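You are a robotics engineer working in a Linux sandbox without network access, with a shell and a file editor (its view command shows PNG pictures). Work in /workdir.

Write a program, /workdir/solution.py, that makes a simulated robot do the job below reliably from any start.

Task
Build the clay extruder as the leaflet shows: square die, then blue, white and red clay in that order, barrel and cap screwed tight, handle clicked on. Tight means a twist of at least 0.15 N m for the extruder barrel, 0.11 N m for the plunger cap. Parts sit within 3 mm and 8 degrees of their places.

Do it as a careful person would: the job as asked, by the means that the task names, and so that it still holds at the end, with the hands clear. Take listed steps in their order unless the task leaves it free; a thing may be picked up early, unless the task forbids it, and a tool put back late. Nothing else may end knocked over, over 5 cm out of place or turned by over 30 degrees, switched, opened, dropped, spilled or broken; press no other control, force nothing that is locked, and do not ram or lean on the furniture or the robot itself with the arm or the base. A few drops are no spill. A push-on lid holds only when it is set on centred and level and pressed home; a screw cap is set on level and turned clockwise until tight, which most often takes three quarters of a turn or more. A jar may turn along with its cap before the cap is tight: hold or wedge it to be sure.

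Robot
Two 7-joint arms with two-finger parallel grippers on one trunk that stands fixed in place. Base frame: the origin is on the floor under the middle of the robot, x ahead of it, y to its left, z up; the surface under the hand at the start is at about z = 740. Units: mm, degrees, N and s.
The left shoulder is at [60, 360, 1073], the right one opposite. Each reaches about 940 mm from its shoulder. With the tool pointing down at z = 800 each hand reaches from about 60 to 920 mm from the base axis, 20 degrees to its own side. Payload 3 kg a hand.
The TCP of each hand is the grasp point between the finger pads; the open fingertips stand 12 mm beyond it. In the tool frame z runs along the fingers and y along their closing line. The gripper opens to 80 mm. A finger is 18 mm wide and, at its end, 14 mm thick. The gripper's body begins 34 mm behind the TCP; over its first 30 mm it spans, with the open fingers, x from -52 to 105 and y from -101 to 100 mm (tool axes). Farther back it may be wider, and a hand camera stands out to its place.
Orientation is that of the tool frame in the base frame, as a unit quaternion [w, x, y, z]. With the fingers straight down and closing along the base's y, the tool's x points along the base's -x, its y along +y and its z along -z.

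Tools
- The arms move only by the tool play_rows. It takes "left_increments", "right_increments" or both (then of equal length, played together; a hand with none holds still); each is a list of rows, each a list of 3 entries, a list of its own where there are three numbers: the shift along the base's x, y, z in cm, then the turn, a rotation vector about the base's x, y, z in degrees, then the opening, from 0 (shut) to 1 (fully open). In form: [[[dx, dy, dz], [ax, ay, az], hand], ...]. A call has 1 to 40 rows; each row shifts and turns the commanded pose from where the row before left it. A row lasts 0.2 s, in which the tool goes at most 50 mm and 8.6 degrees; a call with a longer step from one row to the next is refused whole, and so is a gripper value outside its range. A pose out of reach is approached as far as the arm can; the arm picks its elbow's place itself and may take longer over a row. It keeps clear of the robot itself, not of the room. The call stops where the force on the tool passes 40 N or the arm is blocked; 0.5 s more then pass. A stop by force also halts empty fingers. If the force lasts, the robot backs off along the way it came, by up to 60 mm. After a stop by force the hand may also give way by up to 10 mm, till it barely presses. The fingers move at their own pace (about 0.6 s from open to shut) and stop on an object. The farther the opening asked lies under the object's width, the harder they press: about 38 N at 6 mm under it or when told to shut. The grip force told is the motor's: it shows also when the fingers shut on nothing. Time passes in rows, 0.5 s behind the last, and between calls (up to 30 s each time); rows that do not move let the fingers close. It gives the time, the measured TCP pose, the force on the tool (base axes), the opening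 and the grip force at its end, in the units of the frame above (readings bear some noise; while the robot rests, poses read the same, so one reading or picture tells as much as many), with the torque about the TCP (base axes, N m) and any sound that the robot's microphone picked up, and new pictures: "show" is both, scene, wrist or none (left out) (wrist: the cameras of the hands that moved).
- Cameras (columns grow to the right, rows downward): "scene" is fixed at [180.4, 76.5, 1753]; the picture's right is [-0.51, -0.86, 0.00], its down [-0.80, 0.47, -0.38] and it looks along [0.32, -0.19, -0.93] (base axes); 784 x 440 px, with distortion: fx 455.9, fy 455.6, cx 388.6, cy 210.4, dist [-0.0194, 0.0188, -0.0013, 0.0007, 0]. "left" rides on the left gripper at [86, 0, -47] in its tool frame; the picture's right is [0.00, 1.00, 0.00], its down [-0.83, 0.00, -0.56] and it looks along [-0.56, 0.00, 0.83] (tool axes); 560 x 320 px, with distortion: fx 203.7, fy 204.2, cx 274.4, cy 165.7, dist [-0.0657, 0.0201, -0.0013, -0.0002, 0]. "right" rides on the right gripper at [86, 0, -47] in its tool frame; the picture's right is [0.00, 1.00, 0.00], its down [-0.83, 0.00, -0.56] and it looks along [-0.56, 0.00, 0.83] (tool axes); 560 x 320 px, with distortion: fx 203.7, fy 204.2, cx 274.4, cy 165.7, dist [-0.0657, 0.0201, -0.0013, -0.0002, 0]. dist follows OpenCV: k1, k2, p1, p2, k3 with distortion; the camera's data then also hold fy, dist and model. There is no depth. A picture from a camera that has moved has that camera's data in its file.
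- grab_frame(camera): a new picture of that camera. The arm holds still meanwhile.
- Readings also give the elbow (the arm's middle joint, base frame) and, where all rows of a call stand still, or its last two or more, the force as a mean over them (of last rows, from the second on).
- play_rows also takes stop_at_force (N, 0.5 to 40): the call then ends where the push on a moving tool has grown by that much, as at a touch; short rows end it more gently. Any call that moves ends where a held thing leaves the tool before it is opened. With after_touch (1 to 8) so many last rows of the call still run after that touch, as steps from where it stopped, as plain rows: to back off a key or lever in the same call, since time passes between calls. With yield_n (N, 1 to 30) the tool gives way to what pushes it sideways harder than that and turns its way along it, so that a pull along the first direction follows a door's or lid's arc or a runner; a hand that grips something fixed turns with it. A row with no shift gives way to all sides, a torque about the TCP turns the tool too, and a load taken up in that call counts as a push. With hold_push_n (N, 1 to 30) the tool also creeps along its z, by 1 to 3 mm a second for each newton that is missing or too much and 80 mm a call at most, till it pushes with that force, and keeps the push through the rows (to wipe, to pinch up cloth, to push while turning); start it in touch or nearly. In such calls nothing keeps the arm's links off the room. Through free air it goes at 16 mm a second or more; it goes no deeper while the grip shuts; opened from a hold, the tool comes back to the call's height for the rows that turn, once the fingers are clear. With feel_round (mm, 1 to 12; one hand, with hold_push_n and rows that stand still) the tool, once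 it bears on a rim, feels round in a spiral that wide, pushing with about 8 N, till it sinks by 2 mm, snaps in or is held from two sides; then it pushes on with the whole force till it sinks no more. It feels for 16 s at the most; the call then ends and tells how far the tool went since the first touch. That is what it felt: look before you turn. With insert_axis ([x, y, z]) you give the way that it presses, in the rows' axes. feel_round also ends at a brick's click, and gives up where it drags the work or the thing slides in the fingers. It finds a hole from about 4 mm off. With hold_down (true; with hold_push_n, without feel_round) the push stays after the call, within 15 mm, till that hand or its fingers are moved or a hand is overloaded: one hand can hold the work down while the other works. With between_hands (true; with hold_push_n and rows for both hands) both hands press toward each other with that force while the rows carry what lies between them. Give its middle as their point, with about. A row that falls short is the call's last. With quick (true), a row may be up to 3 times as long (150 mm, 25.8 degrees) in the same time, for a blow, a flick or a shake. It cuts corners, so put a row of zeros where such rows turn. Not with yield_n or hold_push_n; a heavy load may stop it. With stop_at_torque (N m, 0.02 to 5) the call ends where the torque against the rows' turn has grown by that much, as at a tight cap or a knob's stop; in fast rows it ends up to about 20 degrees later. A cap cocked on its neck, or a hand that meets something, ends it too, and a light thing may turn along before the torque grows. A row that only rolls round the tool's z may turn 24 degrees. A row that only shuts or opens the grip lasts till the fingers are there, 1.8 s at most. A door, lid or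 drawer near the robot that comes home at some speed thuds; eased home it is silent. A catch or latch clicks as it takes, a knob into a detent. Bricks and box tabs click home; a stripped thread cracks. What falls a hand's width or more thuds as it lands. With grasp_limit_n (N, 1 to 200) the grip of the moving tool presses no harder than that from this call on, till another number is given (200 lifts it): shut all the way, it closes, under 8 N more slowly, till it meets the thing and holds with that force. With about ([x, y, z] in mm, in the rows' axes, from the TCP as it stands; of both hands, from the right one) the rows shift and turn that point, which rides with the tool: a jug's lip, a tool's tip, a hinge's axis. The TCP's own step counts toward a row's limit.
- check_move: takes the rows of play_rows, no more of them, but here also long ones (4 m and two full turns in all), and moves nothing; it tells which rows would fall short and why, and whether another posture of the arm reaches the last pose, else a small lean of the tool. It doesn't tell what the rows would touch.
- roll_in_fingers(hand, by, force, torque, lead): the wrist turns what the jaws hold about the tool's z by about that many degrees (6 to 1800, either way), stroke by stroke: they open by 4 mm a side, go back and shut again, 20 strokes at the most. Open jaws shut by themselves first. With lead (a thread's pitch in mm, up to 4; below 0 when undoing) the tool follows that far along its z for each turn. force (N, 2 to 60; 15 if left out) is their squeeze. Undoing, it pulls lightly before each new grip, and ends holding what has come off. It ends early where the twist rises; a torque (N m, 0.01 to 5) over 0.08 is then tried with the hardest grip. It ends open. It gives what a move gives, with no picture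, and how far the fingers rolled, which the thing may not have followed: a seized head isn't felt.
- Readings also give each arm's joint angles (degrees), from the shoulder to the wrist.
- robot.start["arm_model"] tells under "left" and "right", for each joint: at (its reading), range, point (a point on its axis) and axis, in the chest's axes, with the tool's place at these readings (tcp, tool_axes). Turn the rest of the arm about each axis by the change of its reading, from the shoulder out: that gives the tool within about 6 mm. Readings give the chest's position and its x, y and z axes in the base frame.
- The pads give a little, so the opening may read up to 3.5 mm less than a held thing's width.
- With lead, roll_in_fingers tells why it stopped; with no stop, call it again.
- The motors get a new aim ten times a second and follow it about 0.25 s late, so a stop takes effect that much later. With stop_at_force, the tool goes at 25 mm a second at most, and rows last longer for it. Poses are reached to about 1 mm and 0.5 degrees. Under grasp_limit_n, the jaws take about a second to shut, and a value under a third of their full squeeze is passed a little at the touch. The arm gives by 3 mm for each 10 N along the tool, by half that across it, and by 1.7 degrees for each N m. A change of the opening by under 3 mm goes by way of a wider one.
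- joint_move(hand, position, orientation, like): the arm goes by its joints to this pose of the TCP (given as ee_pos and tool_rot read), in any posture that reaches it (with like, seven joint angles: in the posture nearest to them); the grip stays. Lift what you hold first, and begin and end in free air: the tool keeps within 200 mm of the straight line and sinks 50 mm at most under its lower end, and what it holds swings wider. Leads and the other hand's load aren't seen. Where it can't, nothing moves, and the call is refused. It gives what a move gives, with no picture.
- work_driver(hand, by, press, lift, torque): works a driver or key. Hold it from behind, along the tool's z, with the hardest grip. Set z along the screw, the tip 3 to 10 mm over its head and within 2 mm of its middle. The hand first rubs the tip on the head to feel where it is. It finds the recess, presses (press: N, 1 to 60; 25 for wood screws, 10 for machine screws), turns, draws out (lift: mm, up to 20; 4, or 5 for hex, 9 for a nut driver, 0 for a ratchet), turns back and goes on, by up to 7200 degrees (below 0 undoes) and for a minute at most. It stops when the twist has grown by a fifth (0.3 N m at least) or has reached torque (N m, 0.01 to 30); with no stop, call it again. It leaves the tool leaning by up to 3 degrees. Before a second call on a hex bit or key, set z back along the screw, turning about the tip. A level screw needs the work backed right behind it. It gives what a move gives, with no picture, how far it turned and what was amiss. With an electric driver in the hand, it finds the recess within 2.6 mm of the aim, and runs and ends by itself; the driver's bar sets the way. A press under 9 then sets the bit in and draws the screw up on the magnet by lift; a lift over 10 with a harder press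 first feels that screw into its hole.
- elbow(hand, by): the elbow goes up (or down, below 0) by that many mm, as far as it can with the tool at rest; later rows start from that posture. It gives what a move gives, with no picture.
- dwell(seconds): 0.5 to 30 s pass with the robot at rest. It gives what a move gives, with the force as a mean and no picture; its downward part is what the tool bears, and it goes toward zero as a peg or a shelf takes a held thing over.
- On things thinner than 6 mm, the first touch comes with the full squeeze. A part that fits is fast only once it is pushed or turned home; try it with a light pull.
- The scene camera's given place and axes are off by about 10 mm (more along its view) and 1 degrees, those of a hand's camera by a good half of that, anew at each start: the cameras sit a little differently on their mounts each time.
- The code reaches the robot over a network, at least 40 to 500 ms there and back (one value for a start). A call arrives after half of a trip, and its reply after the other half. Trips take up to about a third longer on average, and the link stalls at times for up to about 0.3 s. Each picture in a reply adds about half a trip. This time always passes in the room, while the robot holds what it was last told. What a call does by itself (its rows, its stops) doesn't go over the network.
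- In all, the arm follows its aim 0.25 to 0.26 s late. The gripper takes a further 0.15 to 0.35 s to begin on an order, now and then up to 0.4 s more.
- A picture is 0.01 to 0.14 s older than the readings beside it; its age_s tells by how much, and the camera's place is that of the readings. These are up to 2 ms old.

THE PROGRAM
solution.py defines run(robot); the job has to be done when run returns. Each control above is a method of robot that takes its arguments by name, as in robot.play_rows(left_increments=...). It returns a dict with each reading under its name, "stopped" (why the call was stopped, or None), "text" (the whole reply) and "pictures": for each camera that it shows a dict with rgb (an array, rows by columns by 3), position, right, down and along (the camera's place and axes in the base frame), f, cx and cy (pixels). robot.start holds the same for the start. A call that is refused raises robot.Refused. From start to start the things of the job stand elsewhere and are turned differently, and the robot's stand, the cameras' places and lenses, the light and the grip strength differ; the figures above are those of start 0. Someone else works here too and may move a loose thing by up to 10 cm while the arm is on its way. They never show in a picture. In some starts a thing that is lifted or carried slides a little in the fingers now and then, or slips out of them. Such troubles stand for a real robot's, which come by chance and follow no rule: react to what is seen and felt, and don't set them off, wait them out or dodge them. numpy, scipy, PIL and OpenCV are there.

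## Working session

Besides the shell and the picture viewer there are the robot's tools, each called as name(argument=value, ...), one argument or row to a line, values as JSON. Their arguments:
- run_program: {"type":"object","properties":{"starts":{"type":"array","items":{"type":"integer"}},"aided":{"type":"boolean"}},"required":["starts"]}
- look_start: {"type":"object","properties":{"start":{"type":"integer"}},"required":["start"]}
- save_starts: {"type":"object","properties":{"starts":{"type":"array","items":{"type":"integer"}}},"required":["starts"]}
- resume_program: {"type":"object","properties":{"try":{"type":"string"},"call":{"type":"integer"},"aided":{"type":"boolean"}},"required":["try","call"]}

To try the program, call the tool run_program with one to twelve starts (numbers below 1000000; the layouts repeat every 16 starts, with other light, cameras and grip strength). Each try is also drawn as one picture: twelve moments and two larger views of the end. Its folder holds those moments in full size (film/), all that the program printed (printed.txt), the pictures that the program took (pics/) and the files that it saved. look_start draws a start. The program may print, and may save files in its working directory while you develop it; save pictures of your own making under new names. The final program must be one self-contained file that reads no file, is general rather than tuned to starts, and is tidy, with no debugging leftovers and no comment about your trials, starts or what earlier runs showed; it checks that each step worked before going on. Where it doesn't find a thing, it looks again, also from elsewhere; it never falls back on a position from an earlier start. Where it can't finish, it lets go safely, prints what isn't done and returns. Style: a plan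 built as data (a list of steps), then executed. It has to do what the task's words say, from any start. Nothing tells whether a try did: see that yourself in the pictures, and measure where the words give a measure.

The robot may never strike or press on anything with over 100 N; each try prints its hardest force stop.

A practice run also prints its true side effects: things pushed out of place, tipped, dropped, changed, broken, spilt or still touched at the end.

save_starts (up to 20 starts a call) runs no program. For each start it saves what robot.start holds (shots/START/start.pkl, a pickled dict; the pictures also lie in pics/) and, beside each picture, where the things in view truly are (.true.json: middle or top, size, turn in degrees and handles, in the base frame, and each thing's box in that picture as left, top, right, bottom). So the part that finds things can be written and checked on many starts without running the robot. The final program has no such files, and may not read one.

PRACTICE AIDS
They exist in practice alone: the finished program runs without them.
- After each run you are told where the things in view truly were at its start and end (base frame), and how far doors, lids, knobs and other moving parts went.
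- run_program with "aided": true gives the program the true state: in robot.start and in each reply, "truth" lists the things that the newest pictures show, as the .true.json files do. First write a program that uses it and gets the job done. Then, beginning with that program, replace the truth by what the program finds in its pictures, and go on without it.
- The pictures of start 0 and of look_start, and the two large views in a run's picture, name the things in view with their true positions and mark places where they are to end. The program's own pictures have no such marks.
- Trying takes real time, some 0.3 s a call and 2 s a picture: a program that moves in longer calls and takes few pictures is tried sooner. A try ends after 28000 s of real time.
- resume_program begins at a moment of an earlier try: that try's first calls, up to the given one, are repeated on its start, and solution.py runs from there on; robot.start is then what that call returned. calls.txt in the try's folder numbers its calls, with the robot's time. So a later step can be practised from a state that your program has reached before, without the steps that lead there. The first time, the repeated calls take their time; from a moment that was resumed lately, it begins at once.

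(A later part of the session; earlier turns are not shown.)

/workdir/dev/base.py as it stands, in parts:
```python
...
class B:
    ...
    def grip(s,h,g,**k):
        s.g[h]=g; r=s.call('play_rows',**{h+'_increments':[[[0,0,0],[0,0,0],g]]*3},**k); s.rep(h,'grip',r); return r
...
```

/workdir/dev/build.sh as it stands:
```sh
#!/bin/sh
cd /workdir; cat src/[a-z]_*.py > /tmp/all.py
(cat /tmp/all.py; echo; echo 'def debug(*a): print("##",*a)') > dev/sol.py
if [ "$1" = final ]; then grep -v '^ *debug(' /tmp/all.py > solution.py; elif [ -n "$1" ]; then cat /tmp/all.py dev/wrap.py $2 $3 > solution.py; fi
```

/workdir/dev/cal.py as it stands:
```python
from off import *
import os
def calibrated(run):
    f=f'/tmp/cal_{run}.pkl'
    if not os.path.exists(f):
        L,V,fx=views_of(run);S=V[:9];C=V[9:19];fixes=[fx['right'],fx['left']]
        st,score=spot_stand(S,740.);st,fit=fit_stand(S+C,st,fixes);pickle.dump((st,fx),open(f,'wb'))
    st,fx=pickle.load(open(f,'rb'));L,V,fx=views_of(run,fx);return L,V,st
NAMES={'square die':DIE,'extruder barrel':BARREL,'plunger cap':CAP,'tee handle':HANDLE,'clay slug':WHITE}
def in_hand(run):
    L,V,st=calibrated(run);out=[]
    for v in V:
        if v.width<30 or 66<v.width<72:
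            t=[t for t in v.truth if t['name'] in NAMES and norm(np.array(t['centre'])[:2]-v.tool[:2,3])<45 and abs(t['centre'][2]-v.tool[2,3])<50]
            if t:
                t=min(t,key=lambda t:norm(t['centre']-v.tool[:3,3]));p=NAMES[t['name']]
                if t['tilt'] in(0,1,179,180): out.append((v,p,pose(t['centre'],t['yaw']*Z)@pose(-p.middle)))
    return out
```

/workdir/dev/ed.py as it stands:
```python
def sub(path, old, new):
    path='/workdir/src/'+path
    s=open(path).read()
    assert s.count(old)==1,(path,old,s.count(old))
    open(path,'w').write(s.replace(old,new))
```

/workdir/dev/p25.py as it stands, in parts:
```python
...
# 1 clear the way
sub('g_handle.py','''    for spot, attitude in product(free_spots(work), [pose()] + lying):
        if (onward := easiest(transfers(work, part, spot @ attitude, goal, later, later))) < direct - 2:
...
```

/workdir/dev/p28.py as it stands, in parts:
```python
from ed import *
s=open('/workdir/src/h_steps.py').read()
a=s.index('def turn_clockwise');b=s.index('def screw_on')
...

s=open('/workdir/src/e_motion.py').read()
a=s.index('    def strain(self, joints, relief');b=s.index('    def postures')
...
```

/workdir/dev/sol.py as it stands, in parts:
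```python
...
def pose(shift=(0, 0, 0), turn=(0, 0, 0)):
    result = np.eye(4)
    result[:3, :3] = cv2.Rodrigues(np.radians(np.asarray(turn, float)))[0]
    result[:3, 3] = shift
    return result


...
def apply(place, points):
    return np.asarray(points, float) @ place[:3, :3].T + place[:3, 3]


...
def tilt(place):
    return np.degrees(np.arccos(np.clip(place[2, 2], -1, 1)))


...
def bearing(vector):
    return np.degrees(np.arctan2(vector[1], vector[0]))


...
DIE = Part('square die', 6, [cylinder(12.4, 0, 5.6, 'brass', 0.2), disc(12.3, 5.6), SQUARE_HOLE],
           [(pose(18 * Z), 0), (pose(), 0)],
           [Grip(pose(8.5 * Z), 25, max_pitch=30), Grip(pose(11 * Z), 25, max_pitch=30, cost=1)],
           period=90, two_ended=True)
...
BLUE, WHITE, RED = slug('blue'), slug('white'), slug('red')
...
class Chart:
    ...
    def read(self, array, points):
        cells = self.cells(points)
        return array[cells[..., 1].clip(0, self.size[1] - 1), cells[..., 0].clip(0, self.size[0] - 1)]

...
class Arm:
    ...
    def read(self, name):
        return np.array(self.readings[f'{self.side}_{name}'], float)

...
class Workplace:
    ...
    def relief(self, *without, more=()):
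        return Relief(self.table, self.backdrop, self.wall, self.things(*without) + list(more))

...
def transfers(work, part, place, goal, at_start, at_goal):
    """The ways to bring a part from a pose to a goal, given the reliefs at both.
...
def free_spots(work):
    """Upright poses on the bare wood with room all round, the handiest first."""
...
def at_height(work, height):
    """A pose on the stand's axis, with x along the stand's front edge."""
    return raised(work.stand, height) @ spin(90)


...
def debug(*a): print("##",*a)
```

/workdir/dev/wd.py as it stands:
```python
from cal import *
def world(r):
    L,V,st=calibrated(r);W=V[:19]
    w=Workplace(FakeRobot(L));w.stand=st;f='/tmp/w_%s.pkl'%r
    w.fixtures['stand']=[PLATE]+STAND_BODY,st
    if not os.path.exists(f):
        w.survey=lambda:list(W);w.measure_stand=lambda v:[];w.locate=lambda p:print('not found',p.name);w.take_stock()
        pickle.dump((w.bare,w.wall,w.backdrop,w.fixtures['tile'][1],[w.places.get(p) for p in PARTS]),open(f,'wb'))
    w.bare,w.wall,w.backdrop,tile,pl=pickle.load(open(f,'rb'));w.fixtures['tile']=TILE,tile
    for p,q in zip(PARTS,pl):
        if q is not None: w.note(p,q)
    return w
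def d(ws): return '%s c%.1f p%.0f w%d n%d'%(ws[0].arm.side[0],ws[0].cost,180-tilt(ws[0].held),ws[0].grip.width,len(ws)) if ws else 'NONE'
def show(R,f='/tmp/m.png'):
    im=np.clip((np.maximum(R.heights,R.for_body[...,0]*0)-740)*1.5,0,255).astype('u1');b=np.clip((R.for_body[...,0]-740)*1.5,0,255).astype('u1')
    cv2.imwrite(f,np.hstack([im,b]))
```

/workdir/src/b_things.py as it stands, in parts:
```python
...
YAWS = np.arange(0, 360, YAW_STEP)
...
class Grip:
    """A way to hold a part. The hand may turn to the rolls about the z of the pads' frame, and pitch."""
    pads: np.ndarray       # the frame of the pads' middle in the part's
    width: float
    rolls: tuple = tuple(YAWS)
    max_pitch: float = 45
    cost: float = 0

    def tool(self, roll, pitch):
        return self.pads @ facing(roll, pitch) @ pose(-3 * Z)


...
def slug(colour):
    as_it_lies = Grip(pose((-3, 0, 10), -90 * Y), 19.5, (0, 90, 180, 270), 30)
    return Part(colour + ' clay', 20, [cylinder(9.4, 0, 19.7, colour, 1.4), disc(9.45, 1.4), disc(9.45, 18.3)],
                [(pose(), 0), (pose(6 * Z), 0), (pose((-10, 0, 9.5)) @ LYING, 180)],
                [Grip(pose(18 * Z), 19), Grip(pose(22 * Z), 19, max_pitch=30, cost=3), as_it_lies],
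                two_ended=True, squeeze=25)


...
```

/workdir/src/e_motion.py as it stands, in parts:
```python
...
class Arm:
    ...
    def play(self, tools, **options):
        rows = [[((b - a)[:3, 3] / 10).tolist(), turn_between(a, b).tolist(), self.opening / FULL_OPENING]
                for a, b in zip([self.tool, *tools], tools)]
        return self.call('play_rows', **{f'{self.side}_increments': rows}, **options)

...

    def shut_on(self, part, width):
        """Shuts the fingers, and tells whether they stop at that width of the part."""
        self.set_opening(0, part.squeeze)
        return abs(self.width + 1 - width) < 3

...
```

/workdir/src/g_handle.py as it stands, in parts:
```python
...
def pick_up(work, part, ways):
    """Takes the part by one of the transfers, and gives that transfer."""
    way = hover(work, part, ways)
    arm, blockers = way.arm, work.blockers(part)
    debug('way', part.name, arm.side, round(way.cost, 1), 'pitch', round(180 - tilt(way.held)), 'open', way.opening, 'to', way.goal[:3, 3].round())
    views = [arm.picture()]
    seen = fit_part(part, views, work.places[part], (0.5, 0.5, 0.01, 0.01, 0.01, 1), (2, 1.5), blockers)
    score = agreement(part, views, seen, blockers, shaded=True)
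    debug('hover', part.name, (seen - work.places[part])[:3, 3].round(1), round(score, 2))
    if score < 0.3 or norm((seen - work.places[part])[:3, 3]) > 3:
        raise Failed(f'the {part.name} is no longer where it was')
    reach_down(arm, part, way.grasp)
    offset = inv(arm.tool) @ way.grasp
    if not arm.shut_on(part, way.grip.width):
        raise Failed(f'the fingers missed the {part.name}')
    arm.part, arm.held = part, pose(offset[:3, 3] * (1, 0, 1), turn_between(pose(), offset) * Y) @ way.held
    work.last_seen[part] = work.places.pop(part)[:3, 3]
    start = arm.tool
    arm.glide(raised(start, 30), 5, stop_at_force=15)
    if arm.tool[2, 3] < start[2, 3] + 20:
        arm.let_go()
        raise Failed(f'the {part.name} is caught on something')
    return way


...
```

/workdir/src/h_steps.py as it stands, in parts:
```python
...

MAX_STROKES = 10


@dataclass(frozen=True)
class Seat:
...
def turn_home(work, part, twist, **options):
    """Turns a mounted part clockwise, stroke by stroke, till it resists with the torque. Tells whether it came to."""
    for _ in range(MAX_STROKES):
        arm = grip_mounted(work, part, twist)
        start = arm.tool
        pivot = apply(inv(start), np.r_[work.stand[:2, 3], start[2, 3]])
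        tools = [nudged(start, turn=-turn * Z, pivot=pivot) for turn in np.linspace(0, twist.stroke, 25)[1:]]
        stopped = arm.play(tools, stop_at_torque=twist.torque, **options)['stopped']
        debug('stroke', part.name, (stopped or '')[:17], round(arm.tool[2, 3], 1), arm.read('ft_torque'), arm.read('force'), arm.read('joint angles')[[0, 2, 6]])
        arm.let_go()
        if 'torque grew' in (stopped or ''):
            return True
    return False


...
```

```bash
cd /workdir; cat src/c_sight.py src/d_find.py
```

```text
# ---------------------------------------------------------------------------- seeing

def neutral(a, b):
    return ramp(a, -0.48, -0.36) * ramp(a, 0.06, -0.03) * ramp(b, 0.06, 0.16) * ramp(b, 0.65, 0.5)


# How well a pixel fits a colour, from its log lightness, red/green and blue/green against the wood's.
COLOURS = {
    'wood': lambda l, a, b: ramp(abs(a - 0.02), 0.22, 0.13) * ramp(b, 0.2, 0.11) * ramp(b, -0.4, -0.25),
    'blue': lambda l, a, b: ramp(b, 0.45, 0.7) * ramp(a, -0.1, -0.3) * ramp(a + b, -0.05, 0.12),
    'red': lambda l, a, b: ramp(a, 0.3, 0.6),
    'teal': lambda l, a, b: ramp(a, -0.4, -0.75) * ramp(b, 0.02, 0.14) * ramp(b, 0.65, 0.45),
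    'green': lambda l, a, b: ramp(a, -0.3, -0.65) * ramp(b, 0.24, 0.1) * ramp(b, -0.4, -0.22),
    'brass': lambda l, a, b: ramp(b, -0.14, -0.36) * ramp(a, -0.3, -0.15) * ramp(a, 0.45, 0.3),
    'white': lambda l, a, b: neutral(a, b) * ramp(l, -0.6, 0.5),
    'black': lambda l, a, b: neutral(a, np.maximum(b, 0.16)) * ramp(l, -0.35, -0.8),
    'dark': lambda l, a, b: neutral(a, b) * ramp(l, 0.1, -0.2),
    'steel': lambda l, a, b: neutral(a, b),
    'paper': lambda l, a, b: neutral(a, b) * ramp(l, -0.6, -0.3),
}


class View:
    """One picture of a hand's camera, undistorted.

    fix, shared by all pictures of that camera, corrects its given place (3), axes (3),
    focal length in percent (1) and centre (2).
    """

    def __init__(self, picture, tool, opening, fix):
        self.tool, self.fix = tool, fix
        self.given = np.eye(4)
        self.given[:3] = np.transpose([picture[key] for key in ('right', 'down', 'along', 'position')])
        self.focal = np.array([picture['f'], picture.get('fy', picture['f'])])
        self.centre = np.array([picture['cx'], picture['cy']])
        lens = np.array([[self.focal[0], 0, self.centre[0]], [0, self.focal[1], self.centre[1]], [0, 0, 1]])
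        rgb = np.asarray(picture['rgb'], np.float32)
        self.size = rgb.shape[1::-1]
        source = cv2.initUndistortRectifyMap(lens, np.asarray(picture['dist'], float), None, lens,
                                             self.size, cv2.CV_32FC1)
        self.rgb = cv2.remap(rgb, *source, cv2.INTER_LANCZOS4, borderMode=cv2.BORDER_REPLICATE).clip(0, 255)
        self.lab = cv2.GaussianBlur(cv2.cvtColor(self.rgb / 255, cv2.COLOR_RGB2Lab), (0, 0), 0.6)
        self.fingers = finger(opening + 1, 1) + finger(opening + 1, -1)
        self.free = np.zeros(rgb.shape[:2], np.float32)
        self.free[2:-2, 2:-2] = 1
        for piece in self.fingers:
            corners = cv2.convexHull(self.project(apply(tool, piece.corners)).round().astype(np.int32))
            cv2.fillConvexPoly(self.free, corners, 0)
            cv2.polylines(self.free, [corners], True, 0, 9)
        r, g, b = np.moveaxis(np.log(cv2.GaussianBlur(self.rgb, (0, 0), 0.8) + 6), -1, 0)
        tones = np.stack([(r + g + b) / 3, r - g, b - g], -1)
        wood = (abs(tones[..., 1] - 0.22) < 0.2) & (abs(tones[..., 2] + 0.48) < 0.24)
        self.tones = tones - np.median(tones[wood] if wood.sum() > 500 else tones.reshape(-1, 3), axis=0)

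    def frame(self, fix=None):
        fix = self.fix if fix is None else fix
        return self.given @ pose(fix[:3], fix[3:6])

    @property
    def eye(self):
        return self.frame()[:3, 3]

    def matrix(self, fix=None):
        fix = self.fix if fix is None else fix
        lens = np.eye(3)
        lens[[0, 1], [0, 1]] = self.focal * (1 + fix[6] / 100)
        lens[:2, 2] = self.centre + fix[7:9]
        return lens @ inv(self.frame(fix))[:3]

    def project(self, points, fix=None):
        matrix = self.matrix(fix)
        scaled = points @ matrix[:, :3].T + matrix[:, 3]
        return scaled[..., :2] / np.maximum(scaled[..., 2:], 1.0)

    def inside(self, pixels, border=4):
        return ((pixels > border) & (pixels < np.subtract(self.size, border + 1))).all(-1)

    def likeness(self, colour):
        return COLOURS[colour](*np.moveaxis(self.tones, -1, 0)).astype(np.float32)


def sample(image, pixels):
    pixels = np.atleast_2d(pixels).astype(np.float32)
    shaped = pixels if pixels.ndim == 3 else pixels[None]
    values = cv2.remap(image, shaped[..., 0], shaped[..., 1], cv2.INTER_CUBIC, borderMode=cv2.BORDER_REPLICATE)
    return values if pixels.ndim == 3 else values[0]


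class Chart:
    """A square grid over the table; its arrays are indexed by y, then x."""

    def __init__(self, low, high, pitch):
        self.low, self.pitch = np.array(low, float), pitch
        self.size = tuple(int(n) for n in np.ceil((np.array(high) - self.low) / pitch))

    def cells(self, points):
        return np.rint((points[..., :2] - self.low) / self.pitch).astype(np.int32)

    def point(self, column, row):
        return self.low + self.pitch * np.array([column, row])

    def read(self, array, points):
        cells = self.cells(points)
        return array[cells[..., 1].clip(0, self.size[1] - 1), cells[..., 0].clip(0, self.size[0] - 1)]

    def layer(self, views, images, height):
        """The mean of what the views show on a level plane, and how much of it they see."""
        plane = np.array([[self.pitch, 0, self.low[0]], [0, self.pitch, self.low[1]], [0, 0, height], [0, 0, 1]])
        columns, rows = np.arange(self.size[0])[None], np.arange(self.size[1])[:, None]
        total = np.zeros(self.size[::-1] + (2,), np.float32)
        for view, image in zip(views, images):
            warp = view.matrix() @ plane
            seen = cv2.warpPerspective(np.dstack([image * view.free, view.free]), warp, self.size,
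                                       flags=cv2.INTER_LINEAR | cv2.WARP_INVERSE_MAP)
            depth = warp[2, 0] * columns + warp[2, 1] * rows + warp[2, 2]
            x, y, z = view.eye - (*self.low, height)
            squared = (columns * self.pitch - x) ** 2 + (rows * self.pitch - y) ** 2 + z * z
            total += seen * ((depth > 20) * np.minimum(300 ** 2 / squared, 1.0))[..., None].astype(np.float32)
        return total[..., 0] / (total[..., 1] + 0.02), total[..., 1]


def matches(views, chart, template, yaws, count, spacing=20):
    """Best (score, x, y, yaw) of a template: a list of (colour, weight, points on one level)."""
    layers = {}
    for colour, _, points in template:
        if (colour, points[0, 2]) not in layers:
            images = [view.likeness(colour) for view in views]
            layers[colour, points[0, 2]] = chart.layer(views, images, points[0, 2])[0]
    half = int(max(norm(points[:, :2], axis=1).max() for _, _, points in template) / chart.pitch) + 2
    scores = []
    for yaw in yaws:
        kernels = {key: np.zeros((2 * half + 1,) * 2, np.float32) for key in layers}
        for colour, weight, points in template:
            cells = np.rint(apply(spin(yaw), points) / chart.pitch).astype(int) + half
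            np.add.at(kernels[colour, points[0, 2]], (cells[:, 1], cells[:, 0]), weight / len(points))
        scores.append(sum(cv2.filter2D(layers[key], -1, kernels[key], borderType=cv2.BORDER_CONSTANT)
                          for key in layers))
    best, which, found = np.max(scores, 0), np.argmax(scores, 0), []
    for _ in range(count):
        _, score, _, (column, row) = cv2.minMaxLoc(best)
        found.append((score, *chart.point(column, row), yaws[which[row, column]]))
        cv2.circle(best, (column, row), int(spacing / chart.pitch), -9, -1)
    return found


def outline(pieces, place, view, blockers=()):
    """A thing's visible edges: points in its own frame, outward normals in the picture, piece numbers.

    blockers are (pieces, pose) of whatever else may stand in the way.
    """
    eye, found = apply(inv(place), view.eye), []
    for number, piece in enumerate(pieces):
        pixels = view.project(apply(place, piece.corners))
        if abs(pixels).max() > 3000:
            continue
        order = cv2.convexHull(pixels.astype(np.float32), returnPoints=False)[:, 0]
        order = np.r_[order, order[0]]
        sides = np.diff(pixels[order], axis=0)
        lengths = np.r_[0, np.cumsum(norm(sides, axis=1))]
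        count = int(np.clip(lengths[-1] / 1.5, 16, 120))
        along = (np.arange(count) + 0.5) * lengths[-1] / count
        points = np.transpose([np.interp(along, lengths, piece.corners[order, k]) for k in range(3)])
        normals = sides[np.searchsorted(lengths, along) - 1] @ [[0, -1], [1, 0]]
        normals /= norm(normals, axis=1)[:, None] + 1e-9
        spots = view.project(apply(place, points))
        normals *= np.sign(((spots - pixels.mean(0)) * normals).sum())
        keep = view.inside(spots)
        for other in pieces:
            if other is not piece and not other.flat:
                blends = not piece.flat and piece.colour is not None and other.colour == piece.colour
                keep &= ~other.cuts(eye, points, -0.3, 9 if blends else 1)
        for others, where in [(view.fingers, view.tool), *blockers]:
            back = inv(where)
            for other in others:
                if not other.flat:
                    keep &= ~other.cuts(apply(back, view.eye), apply(back @ place, points), 0.5)
        found.append((points[keep], normals[keep], np.full(keep.sum(), number)))
    if not found:
        return np.zeros((0, 3)), np.zeros((0, 2)), np.zeros(0, int)
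    return tuple(np.concatenate(column) for column in zip(*found))


def nearest_edges(view, pixels, normals, reach):
    """How far along each normal the clearest edge lies, and whether there is one."""
    steps = np.arange(-reach - 0.75, reach + 0.76, 0.25)
    profile = sample(view.lab, pixels[:, None] + steps[:, None] * normals[:, None])
    slope = norm((profile[:, 4:] - profile[:, :-4]) * (1, 1.5, 1.5), axis=2)
    steps = steps[2:-2]
    peaks = (slope[:, 1:-1] >= slope[:, :-2]) & (slope[:, 1:-1] > slope[:, 2:])
    best = (peaks * slope[:, 1:-1] * np.exp(-0.5 * (steps[1:-1] / reach) ** 2)).argmax(1) + 1
    rows = np.arange(len(best))
    before, at, after = (slope[rows, best + k] for k in (-1, 0, 1))
    offset = steps[best] + 0.125 * np.clip((before - after) / (before - 2 * at + after - 1e-9), -1, 1)
    return offset, peaks[rows, best - 1] * ramp(at, 1.5, 4.0)


def fit_edges(pieces, views, model, start, spread, reaches, blockers=(), usual=None):
    """Adjusts numbers till a thing's edges lie on those in the pictures.

    model(numbers, view) gives the thing's pose and the camera's fix; spread tells how far each
    number may stray from its usual value, or else from its start.
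    Gives the numbers and, view by view, which edge points fit.
    """
    numbers = np.array(start, float)
    usual = numbers if usual is None else usual

    def measure(reach):
        measured = []
        for view in views:
            place, fix = model(numbers, view)
            points, normals, _ = outline(pieces, place, view, blockers)
            if len(points) > 5:
                pixels = view.project(apply(place, points), fix)
                offset, weight = nearest_edges(view, pixels, normals, reach)
                measured.append((view, points, normals, (pixels * normals).sum(1) + offset, weight, offset))
        return measured

    def errors(values):
        result = [0.3 * (values - usual) / spread]
        for view, points, normals, targets, weight, _ in edges:
            place, fix = model(values, view)
            error = (view.project(apply(place, points), fix) * normals).sum(1) - targets
            result.append(weight * soft * np.sign(error) * np.sqrt(np.log1p((error / soft) ** 2)))
        return np.concatenate(result)

    for reach in reaches:
        edges, soft = measure(reach), reach / 3
        numbers = least_squares(errors, numbers, x_scale=spread, max_nfev=12).x
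    return numbers, {view: weight * ramp(abs(offset), 1.0, 0.5) for view, *_, weight, offset in measure(1.5)}


# ---------------------------------------------------------------------------- finding things

TABLE_CHART = ((230, -680), (1150, 560))
TABLE_GUESS = 740.0
SWEEP_HEIGHT = 1045.0
UNKNOWN_HEIGHT = 45.0  # allowed for whatever lies on the table and is not recognised
GLIMPSED, SEEN, CLEAR = 0.4, 0.5, 0.7  # grades of agreement between a part's pose and pictures
BORE_TONES = {DIE: (0.0, -0.1, -0.1), BLUE: (-1.2, -0.35, 0.7), WHITE: (-0.5, -0.15, 0.28), RED: (-0.8, 0.4, 0.33)}


def level(xs, ys, height, pitch=4):
    return np.array(list(product(np.arange(xs[0], xs[1] + 0.1, pitch), np.arange(ys[0], ys[1] + 0.1, pitch), [height])))


def sight_stand(view, stand):
    """Points on the stand's edges, and their pixels as shifted and scaled to lie best on edges in the picture."""
    points, normals, _ = (column[::3] for column in outline(PLATE_AND_RIM, stand, view, [(STAND_BODY, stand)]))
    if len(points) < 35:
        return np.zeros((0, 3)), np.zeros((0, 2))
    pixels, shifts = view.project(apply(stand, points)), level((-25, 25), (-25, 25), 0, 1)[:, None, :2]
    tries = np.vstack([pixels + growth * (pixels - pixels.mean(0)) + shifts for growth in np.arange(-4, 5) * 0.02])
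    outer, inner = (sample(view.lab, tries + side * normals) for side in (1.2, -1.2))
    return points, tries[np.minimum(norm(outer - inner, axis=2), 25).mean(1).argmax()]


def fit_stand(views, stand, fixes):
    """Fits the stand and the fixes of the cameras to its edges. Gives its pose and how well each view fits."""
    slots = {id(fix): slice(4 + 9 * k, 13 + 9 * k) for k, fix in enumerate(fixes)}
    usual = np.r_[stand[:2, 3], TABLE_GUESS, bearing(stand[:, 0]), np.zeros(9 * len(fixes))]
    spread = np.r_[20, 20, 0.1, 10, [6, 6, 10, 0.5, 0.5, 0.5, 0.3, 0.3, 0.3] * len(fixes)]

    def model(numbers, view):
        return pose(numbers[:3], numbers[3] * Z), numbers[slots[id(view.fix)]]

    def errors(numbers):
        result = [(numbers - usual) / spread]
        for view, (points, pixels) in sightings.items():
            place, fix = model(numbers, view)
            misses = view.project(apply(place, points[::4]), fix) - pixels[::4]
            result.append((misses / np.sqrt(1 + norm(misses, axis=1, keepdims=True))).ravel())
        return np.concatenate(result)

    for _ in range(2):
        sightings = {view: sight_stand(view, stand) for view in views}
        numbers = least_squares(errors, usual, x_scale=spread).x
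        numbers, fits = fit_edges(PLATE_AND_RIM, views, model, numbers, spread, (3, 2, 1.5, 1.5),
                                  [(STAND_BODY, stand)], usual)
        stand = pose(numbers[:3], numbers[3] * Z)
        for fix in fixes:
            fix[:] = numbers[slots[id(fix)]]
    return stand, {view: fit.mean() for view, fit in fits.items()}


def spot_stand(views, table):
    """The stand's rough pose: a dark square plate on the wood, with a post on the far side of its cup."""
    plate, around = level((-40, 50), (-45, 45), table + 4, 5), level((-55, 65), (-60, 60), table + 4, 5)
    around = around[(abs(around[:, :2] - (5, 0)) > 54).any(1)]
    template = [('dark', 1, plate), ('wood', -0.5, plate), ('wood', 0.5, around), ('dark', -0.5, around)]
    score, x, y, yaw = matches(views, Chart(*TABLE_CHART, 3), template, np.arange(-42, 43, 3), 1)[0]
    return pose((x, y, table), yaw * Z), score


def spot_wall(views, stand):
    """The y at which the wood ends on the right."""
    chart = Chart((stand[0, 3] - 200, -760), (stand[0, 3] + 150, -480), 2)
    warmth = chart.layer(views, [view.tones @ np.float32([0.3, 1, -1]) for view in views], stand[2, 3])[0]
    profile = np.median(warmth, axis=1)
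    return chart.point(0, np.argmax(profile[6:] - profile[:-6]) + 3)[1]


def spot_leaflets(views, table):
    """Poses of the leaflets' lower edges; each is a sheet of 420 by 300 mm that leans back."""
    template = [('paper', 0.25, level((0.58 * up,) * 2, (-200, 200), table + up, 5)) for up in (15, 60, 130, 220)]
    template += [('wood', 0.5, level((-20, -8), (-210, 210), table, 4)),
                 ('wood', 0.25, np.vstack([level((0, 20), (s * 226 - 6, s * 226 + 6), table) for s in (-1, 1)]))]
    found = matches(views, Chart(*TABLE_CHART, 4), template, np.arange(-40, 41, 2), 3, 330)
    return [fit_leaflet(views, pose((x, y, table), yaw * Z)) for score, x, y, yaw in found if score > 1.3]


def fit_leaflet(views, guess):
    def model(numbers, view):
        return nudged(guess, (*numbers[:2], 0), numbers[2] * Z), view.fix
    fits = [fit_edges(LEAFLET, views, model, (0, 0, yaw), np.array([20, 20, 10]), (8, 4, 2)) for yaw in (-6, 0, 6)]
    numbers, _ = max(fits, key=lambda fit: np.concatenate([[0], *fit[1].values()]).mean())
    return model(numbers, views[0])[0]


def spot_tile(views, table):
    """The pose of the grey tile, in a list that is empty if there is none."""
    around = level((-48, 48), (-106, 106), table + 6)
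    template = [('steel', 1, level((-34, 34), (-92, 92), table + 6)),
                ('wood', 1, around[(abs(around[:, :2]) > (41, 99)).any(1)])]
    found = matches(views, Chart(*TABLE_CHART, 3), template, np.arange(-90, 90, 2), 1)
    return [pose((x, y, table), yaw * Z) for score, x, y, yaw in found if score > 1.5]


def part_template(part, place):
    """Level slices through a part: its colours within, and the lack of them all round."""
    corners = apply(place, part.corners)
    low, high, template = corners[:, 2].min(), corners[:, 2].max(), []
    reach = norm(corners[:, :2], axis=1).max() + 10
    for height in np.arange(low + min(17, 0.9 * (high - low)) if tilt(place) < 45 else low + 13, high, 28):
        points = level((-reach, reach), (-reach, reach), height, 2)
        for colour in {piece.colour for piece in part.solid}:
            within = np.any([p.holds(apply(inv(place), points)) for p in part.solid if p.colour == colour], 0)
            if within.sum() > 4:
                gap = cKDTree(points[within]).query(points)[0]
                template += [(colour, 1, points[within]), (colour, -1, points[(gap > 5) & (gap < 10)])]
    return [(colour, 2 * weight / len(template), points) for colour, weight, points in template]


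def spot_part(part, views, chart, table, count):
    """Poses in which the part may be resting, going by its colours."""
    found = []
    for stance, period in part.stances:
        stance = raised(stance, table)
        yaws = np.arange(0, period, 10) if period else [0]
        found += [(score, pose((x, y, 0), yaw * Z) @ stance)
                  for score, x, y, yaw in matches(views, chart, part_template(part, stance), yaws, count)]
    best = max(score for score, _ in found)
    return [place for score, place in found if score > max(0.4 * best, 0.08)]


def nearest_views(views, point, count=6):
    showing = [view for view in views
               if view.inside(pixel := view.project(point), 12) and sample(view.free, pixel) > 0.5]
    return sorted(showing, key=lambda view: norm(view.eye - point))[:count]


def agreement(part, views, place, blockers=(), shaded=False):
    """From 0 to 1, how well the part's edges and, unless it is shaded, its colours show at that pose."""
    scores = []
    for view in views:
        points, normals, numbers = outline(part.pieces, place, view, blockers)
        if len(points) >= 10:
            pixels = view.project(apply(place, points))
            offset, weight = nearest_edges(view, pixels, normals, 2)
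            tones = sample(view.tones, pixels - 2 * normals).T
            colour = np.mean([COLOURS[piece.colour](*tones[:, numbers == k]).mean()
                              for k, piece in enumerate(part.pieces) if piece.colour and (numbers == k).any()] or [0])
            scores.append((np.mean(weight * ramp(abs(offset), 1.1, 0.5)), colour))
    if not scores:
        return 0.0
    edges, colour = np.mean(scores, 0)
    return edges if shaded else edges * ramp(colour, 0, 0.3)


def fit_part(part, views, place, spread, reaches, blockers=()):
    """The part's pose after a fit of its shift and its turn."""
    def model(numbers, view):
        return nudged(place, numbers[:3], numbers[3:], part.middle), view.fix
    numbers = fit_edges(part.pieces, views, model, np.zeros(6), np.array(spread), reaches, blockers)[0]
    return nudged(place, numbers[:3], numbers[3:], part.middle)


def measure_part(part, views, guess, table, blockers=()):
    """The pose of a resting part near a guess, and how well the views agree with it.

    The part is taken to rest in one of its stances, unless a leaning pose clearly fits better.
    """
    views = nearest_views(views, apply(guess, part.middle))
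    score = partial(agreement, part, views, blockers=blockers)
    free = fit_part(part, views, guess, (5, 5, 5, 10, 10, 10), (4, 2.5, 1.5), blockers)
    lean = min((tilt(stance) for stance, _ in part.stances), key=lambda lean: abs(lean - tilt(free)))
    axis = (spin(bearing(free[:, 2])) @ pose(turn=lean * Y))[:3, 2]
    place = nudged(free, turn=swing(free[:3, 2], axis), pivot=part.middle)
    gaps = table + GROUNDS - apply(place, part.corners)[:, 2].min()
    gap = gaps[abs(gaps).argmin()]
    place = raised(place, gap * (abs(gap) < 3))
    place = max((place @ spin(yaw) for yaw in np.arange(0, part.period or 1, 10)), key=score)
    place = fit_part(part, views, place, (3, 3, 0.05, 0.01, 0.01, 10), (2, 1.5), blockers)
    if abs(lean - tilt(free)) > 8 and score(free) > score(place) + 0.1:
        place = free
    return place, score(place)


def measure_held(part, view, held):
    """The pose of a part in the fingers, between which it may have slid down and turned."""
    pad, down = apply(inv(held), 3 * Z), -view.tool[2, :3]

    def slid(slide, turn, yaw):
        return nudged(held, max(slide, 0) * down, turn * Y, pad) @ spin(yaw)

    def model(numbers, _):
        return view.tool @ pose(numbers[3] * Y) @ slid(*numbers[:3]), view.fix

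    def fitted(slide, turn):
        start, spread = (slide, turn, 0, 0), np.array([2, 2, 5, 0.5])
        numbers = fit_edges(part.pieces, [view], model, start, spread, (3, 2, 1.5))[0]
        return agreement(part, [view], model(numbers, view)[0], shaded=True), numbers[:3]

    def travel(numbers):
        return norm((slid(*numbers) - held)[:3, 3])

    fits = [fitted(0, 0)]
    if fits[0][0] < CLEAR:
        fits += [fitted(slide, turn) for slide in (0, 3, 6, 9, 12) for turn in (-8, 0, 8)]
    score, numbers = max(fits, key=lambda fit: fit[0] - 0.08 * (travel(fit[1]) > 3))
    debug('in hand', part.name, numbers.round(1), round(score, 2), len(fits))
    if score < SEEN:
        return held
    return slid(*numbers) if travel(numbers) > 3 else slid(0, 0, numbers[2])


def shows_square_hole(view, place):
    """Whether the die's hole is in sight near that pose."""
    def model(numbers, _):
        return nudged(place, (*numbers[:2], 0), numbers[2] * Z), view.fix
    fits = [fit_edges([SQUARE_HOLE], [view], model, (0, 0, yaw), np.array([1, 1, 15]), (3, 2, 1.5))
            for yaw in (0, 30, 60)]
    best = max(np.concatenate([[0], *edges.values()]).mean() * (norm(numbers[:2]) < 3) for numbers, edges in fits)
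    debug('hole', round(best, 2), [n.round(1) for n, _ in fits])
    return best > CLEAR


def shade_inside(view, place):
    """The part whose colour comes nearest to what shows at that pose, down the barrel."""
    tone = sample(view.tones, view.project(apply(place, np.vstack([circle(r, 0, 12) for r in (2, 4, 6)])))).mean(0)
    debug('bore', tone.round(2))
    return min(BORE_TONES, key=lambda part: norm((tone - BORE_TONES[part]) * (0.3, 1, 1)))
```

```bash
cd /workdir/dev; cat off.py; ./build.sh; cat > t131.py <<'E'
from wd import *
import time
w=world('036_start115')
print('stand',w.stand[:3,3].round(),round(bearing(w.stand[:,0])),'wall',w.wall)
for p,q in w.places.items(): print(p.name,apply(q,p.middle).round(),round(tilt(q)),round(bearing(q[:,2])))
R=w.relief(BLUE);show(R)
print([ (x,int(R.chart.read(R.heights,np.array([x,66.]))-740)) for x in range(700,820,8)])
del w.places[DIE]
for yaw in range(0,180,15):
    q=pose((745,66,740),yaw*Z)@BLUE.stances[-1][0];w.places[BLUE]=q;t=time.time()
    goal=at_height(w,153);ws=transfers(w,BLUE,q,goal,R,R)
    sp=free_spots(w)[0];print(yaw,d(ws),'|',d(transfers(w,BLUE,q,sp@BLUE.stances[-1][0],R,R)),round(time.time()-t,1))
E
python3 t131.py
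```

```text
import sys,pickle,time
sys.path[:0]=['/workdir','/workdir/dev']
from sol import *
from mont import mont
def toolof(r,s):
    T=np.eye(4);q=r[s+'_tool_rot'];T[:3,:3]=Rotation.from_quat([*q[1:],q[0]]).as_matrix();T[:3,3]=r[s+'_ee_pos'];return T
def load(f,fixes=None):
    fixes=fixes or {'left':np.zeros(9),'right':np.zeros(9)};V=[]
    for l in pickle.load(open(f,'rb')):
        if l['cam']=='scene': continue
        v=View(l['pic'],toolof(l['read'],l['cam']),l['read'][l['cam']+'_grip_width'],fixes[l['cam']]);v.tag,v.side,v.truth=l['tag'],l['cam'],l['truth'];V.append(v)
    return V,fixes
def draw(v,items,scale=1,crop=None):
    im=cv2.resize(v.rgb[...,::-1].astype('u1'),None,fx=scale,fy=scale,interpolation=cv2.INTER_CUBIC);c=None
    for pieces,place in items:
        P=outline(pieces,place,v)[0]
        px=(v.project(apply(place,P))+.5)*scale-.5
        if c is None: c=(v.project(apply(place,np.vstack([p.corners for p in pieces]).mean(0)))+.5)*scale
        for x,y in px.round().astype(int): im[y,x]=(255,0,255)
    if crop: im=cv2.getRectSubPix(im,(crop,crop),tuple(np.round(c)+.5))
    return im
class FakeRobot:
    class Refused(Exception): pass
    def __init__(s,L): s.L=L; s.start=L[0][2]; s.i=0
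    def __getattr__(s,name):
        def f(**k):
            s.i+=1; n,kk,r,t=s.L[s.i]
            assert n==name,(s.i,n,name)
            if isinstance(r,tuple): raise s.Refused(r[1])
            return r
        return f
def calls(run):
    return pickle.load(open(f'/workdir/runs/{run}/calls.pkl','rb'))
def views_of(run,fixes=None):
    L=calls(run);fixes=fixes or {'left':np.zeros(9),'right':np.zeros(9)};V=[];last=dict(L[0][2])
    for i,(n,k,r,t) in enumerate(L):
        if isinstance(r,tuple): continue
        if n=='grab_frame':
            c=k['camera'];v=View(r['pictures'][c],toolof(last,c),last[c+'_grip_width'],fixes[c]);v.tag,v.side,v.truth,v.n,v.width=t,c,r.get('truth') or [],i,last[c+'_grip_width'];V.append(v)
        elif n!='check_move': last.update(r)
    return L,V,fixes
stand [610. -30. 740.] 0 wall -540.0
square die [521. 238. 757.] 18 -92
barrel [600. 147. 802.] 0 -126
blue clay [690. -20. 749.] 90 -1
white clay [ 628. -121.  750.] 0 -88
red clay [ 674. -108.  750.] 0 -52
cap [502. -98. 781.] 0 84
handle [ 664. -187.  750.] 0 67
[(700, 0), (708, 0), (716, 0), (724, 0), (732, 0), (740, 0), (748, 0), (756, 0), (764, 0), (772, 0), (780, 0), (788, 52), (796, 67), (804, 81), (812, 95)]
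0 NONE | r c9.9 p112 w19 n14 1.1
15 NONE | NONE 1.0
30 NONE | NONE 1.0
45 NONE | NONE 1.0
60 NONE | NONE 1.1
75 NONE | r c5.9 p90 w19 n16 1.1
90 NONE | r c6.1 p90 w19 n16 1.1
105 NONE | NONE 1.0
120 NONE | NONE 1.0
135 NONE | NONE 1.0
150 NONE | NONE 1.0
165 NONE | r c9.7 p68 w19 n12 1.1
```

View /workdir/runs/037_start131/film.png

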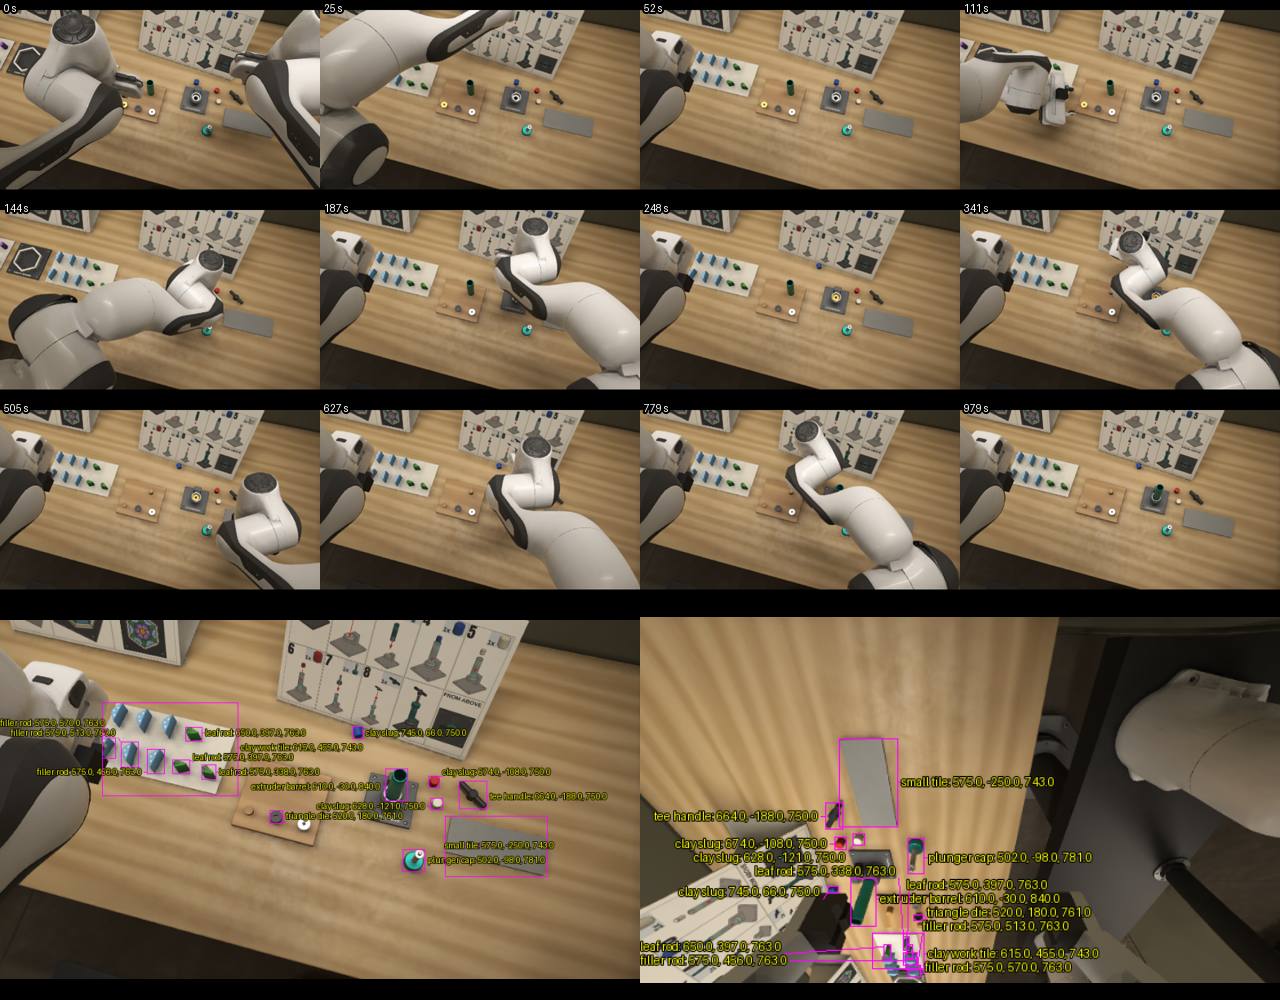

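```bash
cd /workdir/dev
python3 - <<'E'
from ed import sub
sub('b_things.py','''    cost: float = 0

    def tool''','''    cost: float = 0
    slack: float = 3       # by how much the width may differ

    def tool''')
sub('b_things.py','''    as_it_lies = Grip(pose((-3, 0, 10), -90 * Y), 19.5, (0, 90, 180, 270), 30)
''','''    as_it_lies = Grip(pose((-3, 0, 10), -90 * Y), 19.5, (0, 90, 180, 270), 30)
    askew = Grip(as_it_lies.pads, 23, tuple(YAWS[YAWS % 90 > 0]), 30, cost=5, slack=6)
''')
sub('b_things.py','''max_pitch=30, cost=3), as_it_lies],''','''max_pitch=30, cost=3), as_it_lies, askew],''')
sub('e_motion.py','''    def shut_on(self, part, width):''','''    def shut_on(self, part, width, slack=3):''')
sub('e_motion.py','''        return abs(self.width + 1 - width) < 3''','''        return abs(self.width + 1 - width) < slack''')
sub('g_handle.py','''arm.shut_on(part, way.grip.width):''','''arm.shut_on(part, way.grip.width, way.grip.slack):''')
sub('h_steps.py','''MAX_STROKES = 10
''','''MAX_STROKES = 10
SURE_TWIST = 0.014  # N m for each newton of grip: more, and the fingers may slip on the cap
LEAST_TWIST = 0.22  # N m that leave both threads tight
''')
sub('h_steps.py','''        stopped = arm.play(tools, stop_at_torque=twist.torque, **options)['stopped']
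''','''        torque = min(twist.torque, max(SURE_TWIST * float(arm.read('gripper_force')), LEAST_TWIST))
        stopped = arm.play(tools, stop_at_torque=torque, **options)['stopped']
''')
sub('h_steps.py',"""debug('stroke', part.name, (stopped""","""debug('stroke', part.name, round(torque, 2), (stopped""")
E
./build.sh; python3 t131.py | tail -12
```

```text
0 NONE | r c9.9 p112 w19 n14 2.0
15 NONE | r c14.9 p109 w23 n16 2.0
30 NONE | r c9.9 p106 w23 n32 2.1
45 NONE | r c10.0 p101 w23 n32 2.1
60 NONE | r c10.2 p101 w23 n32 2.1
75 NONE | r c5.9 p90 w19 n32 2.2
90 NONE | r c6.1 p90 w19 n26 2.1
105 NONE | r c11.5 p96 w23 n12 2.3
120 NONE | r c12.5 p106 w23 n18 2.1
135 NONE | r c11.7 p71 w23 n34 2.0
150 NONE | r c11.8 p109 w23 n28 2.2
165 NONE | r c9.7 p68 w19 n22 2.0
```

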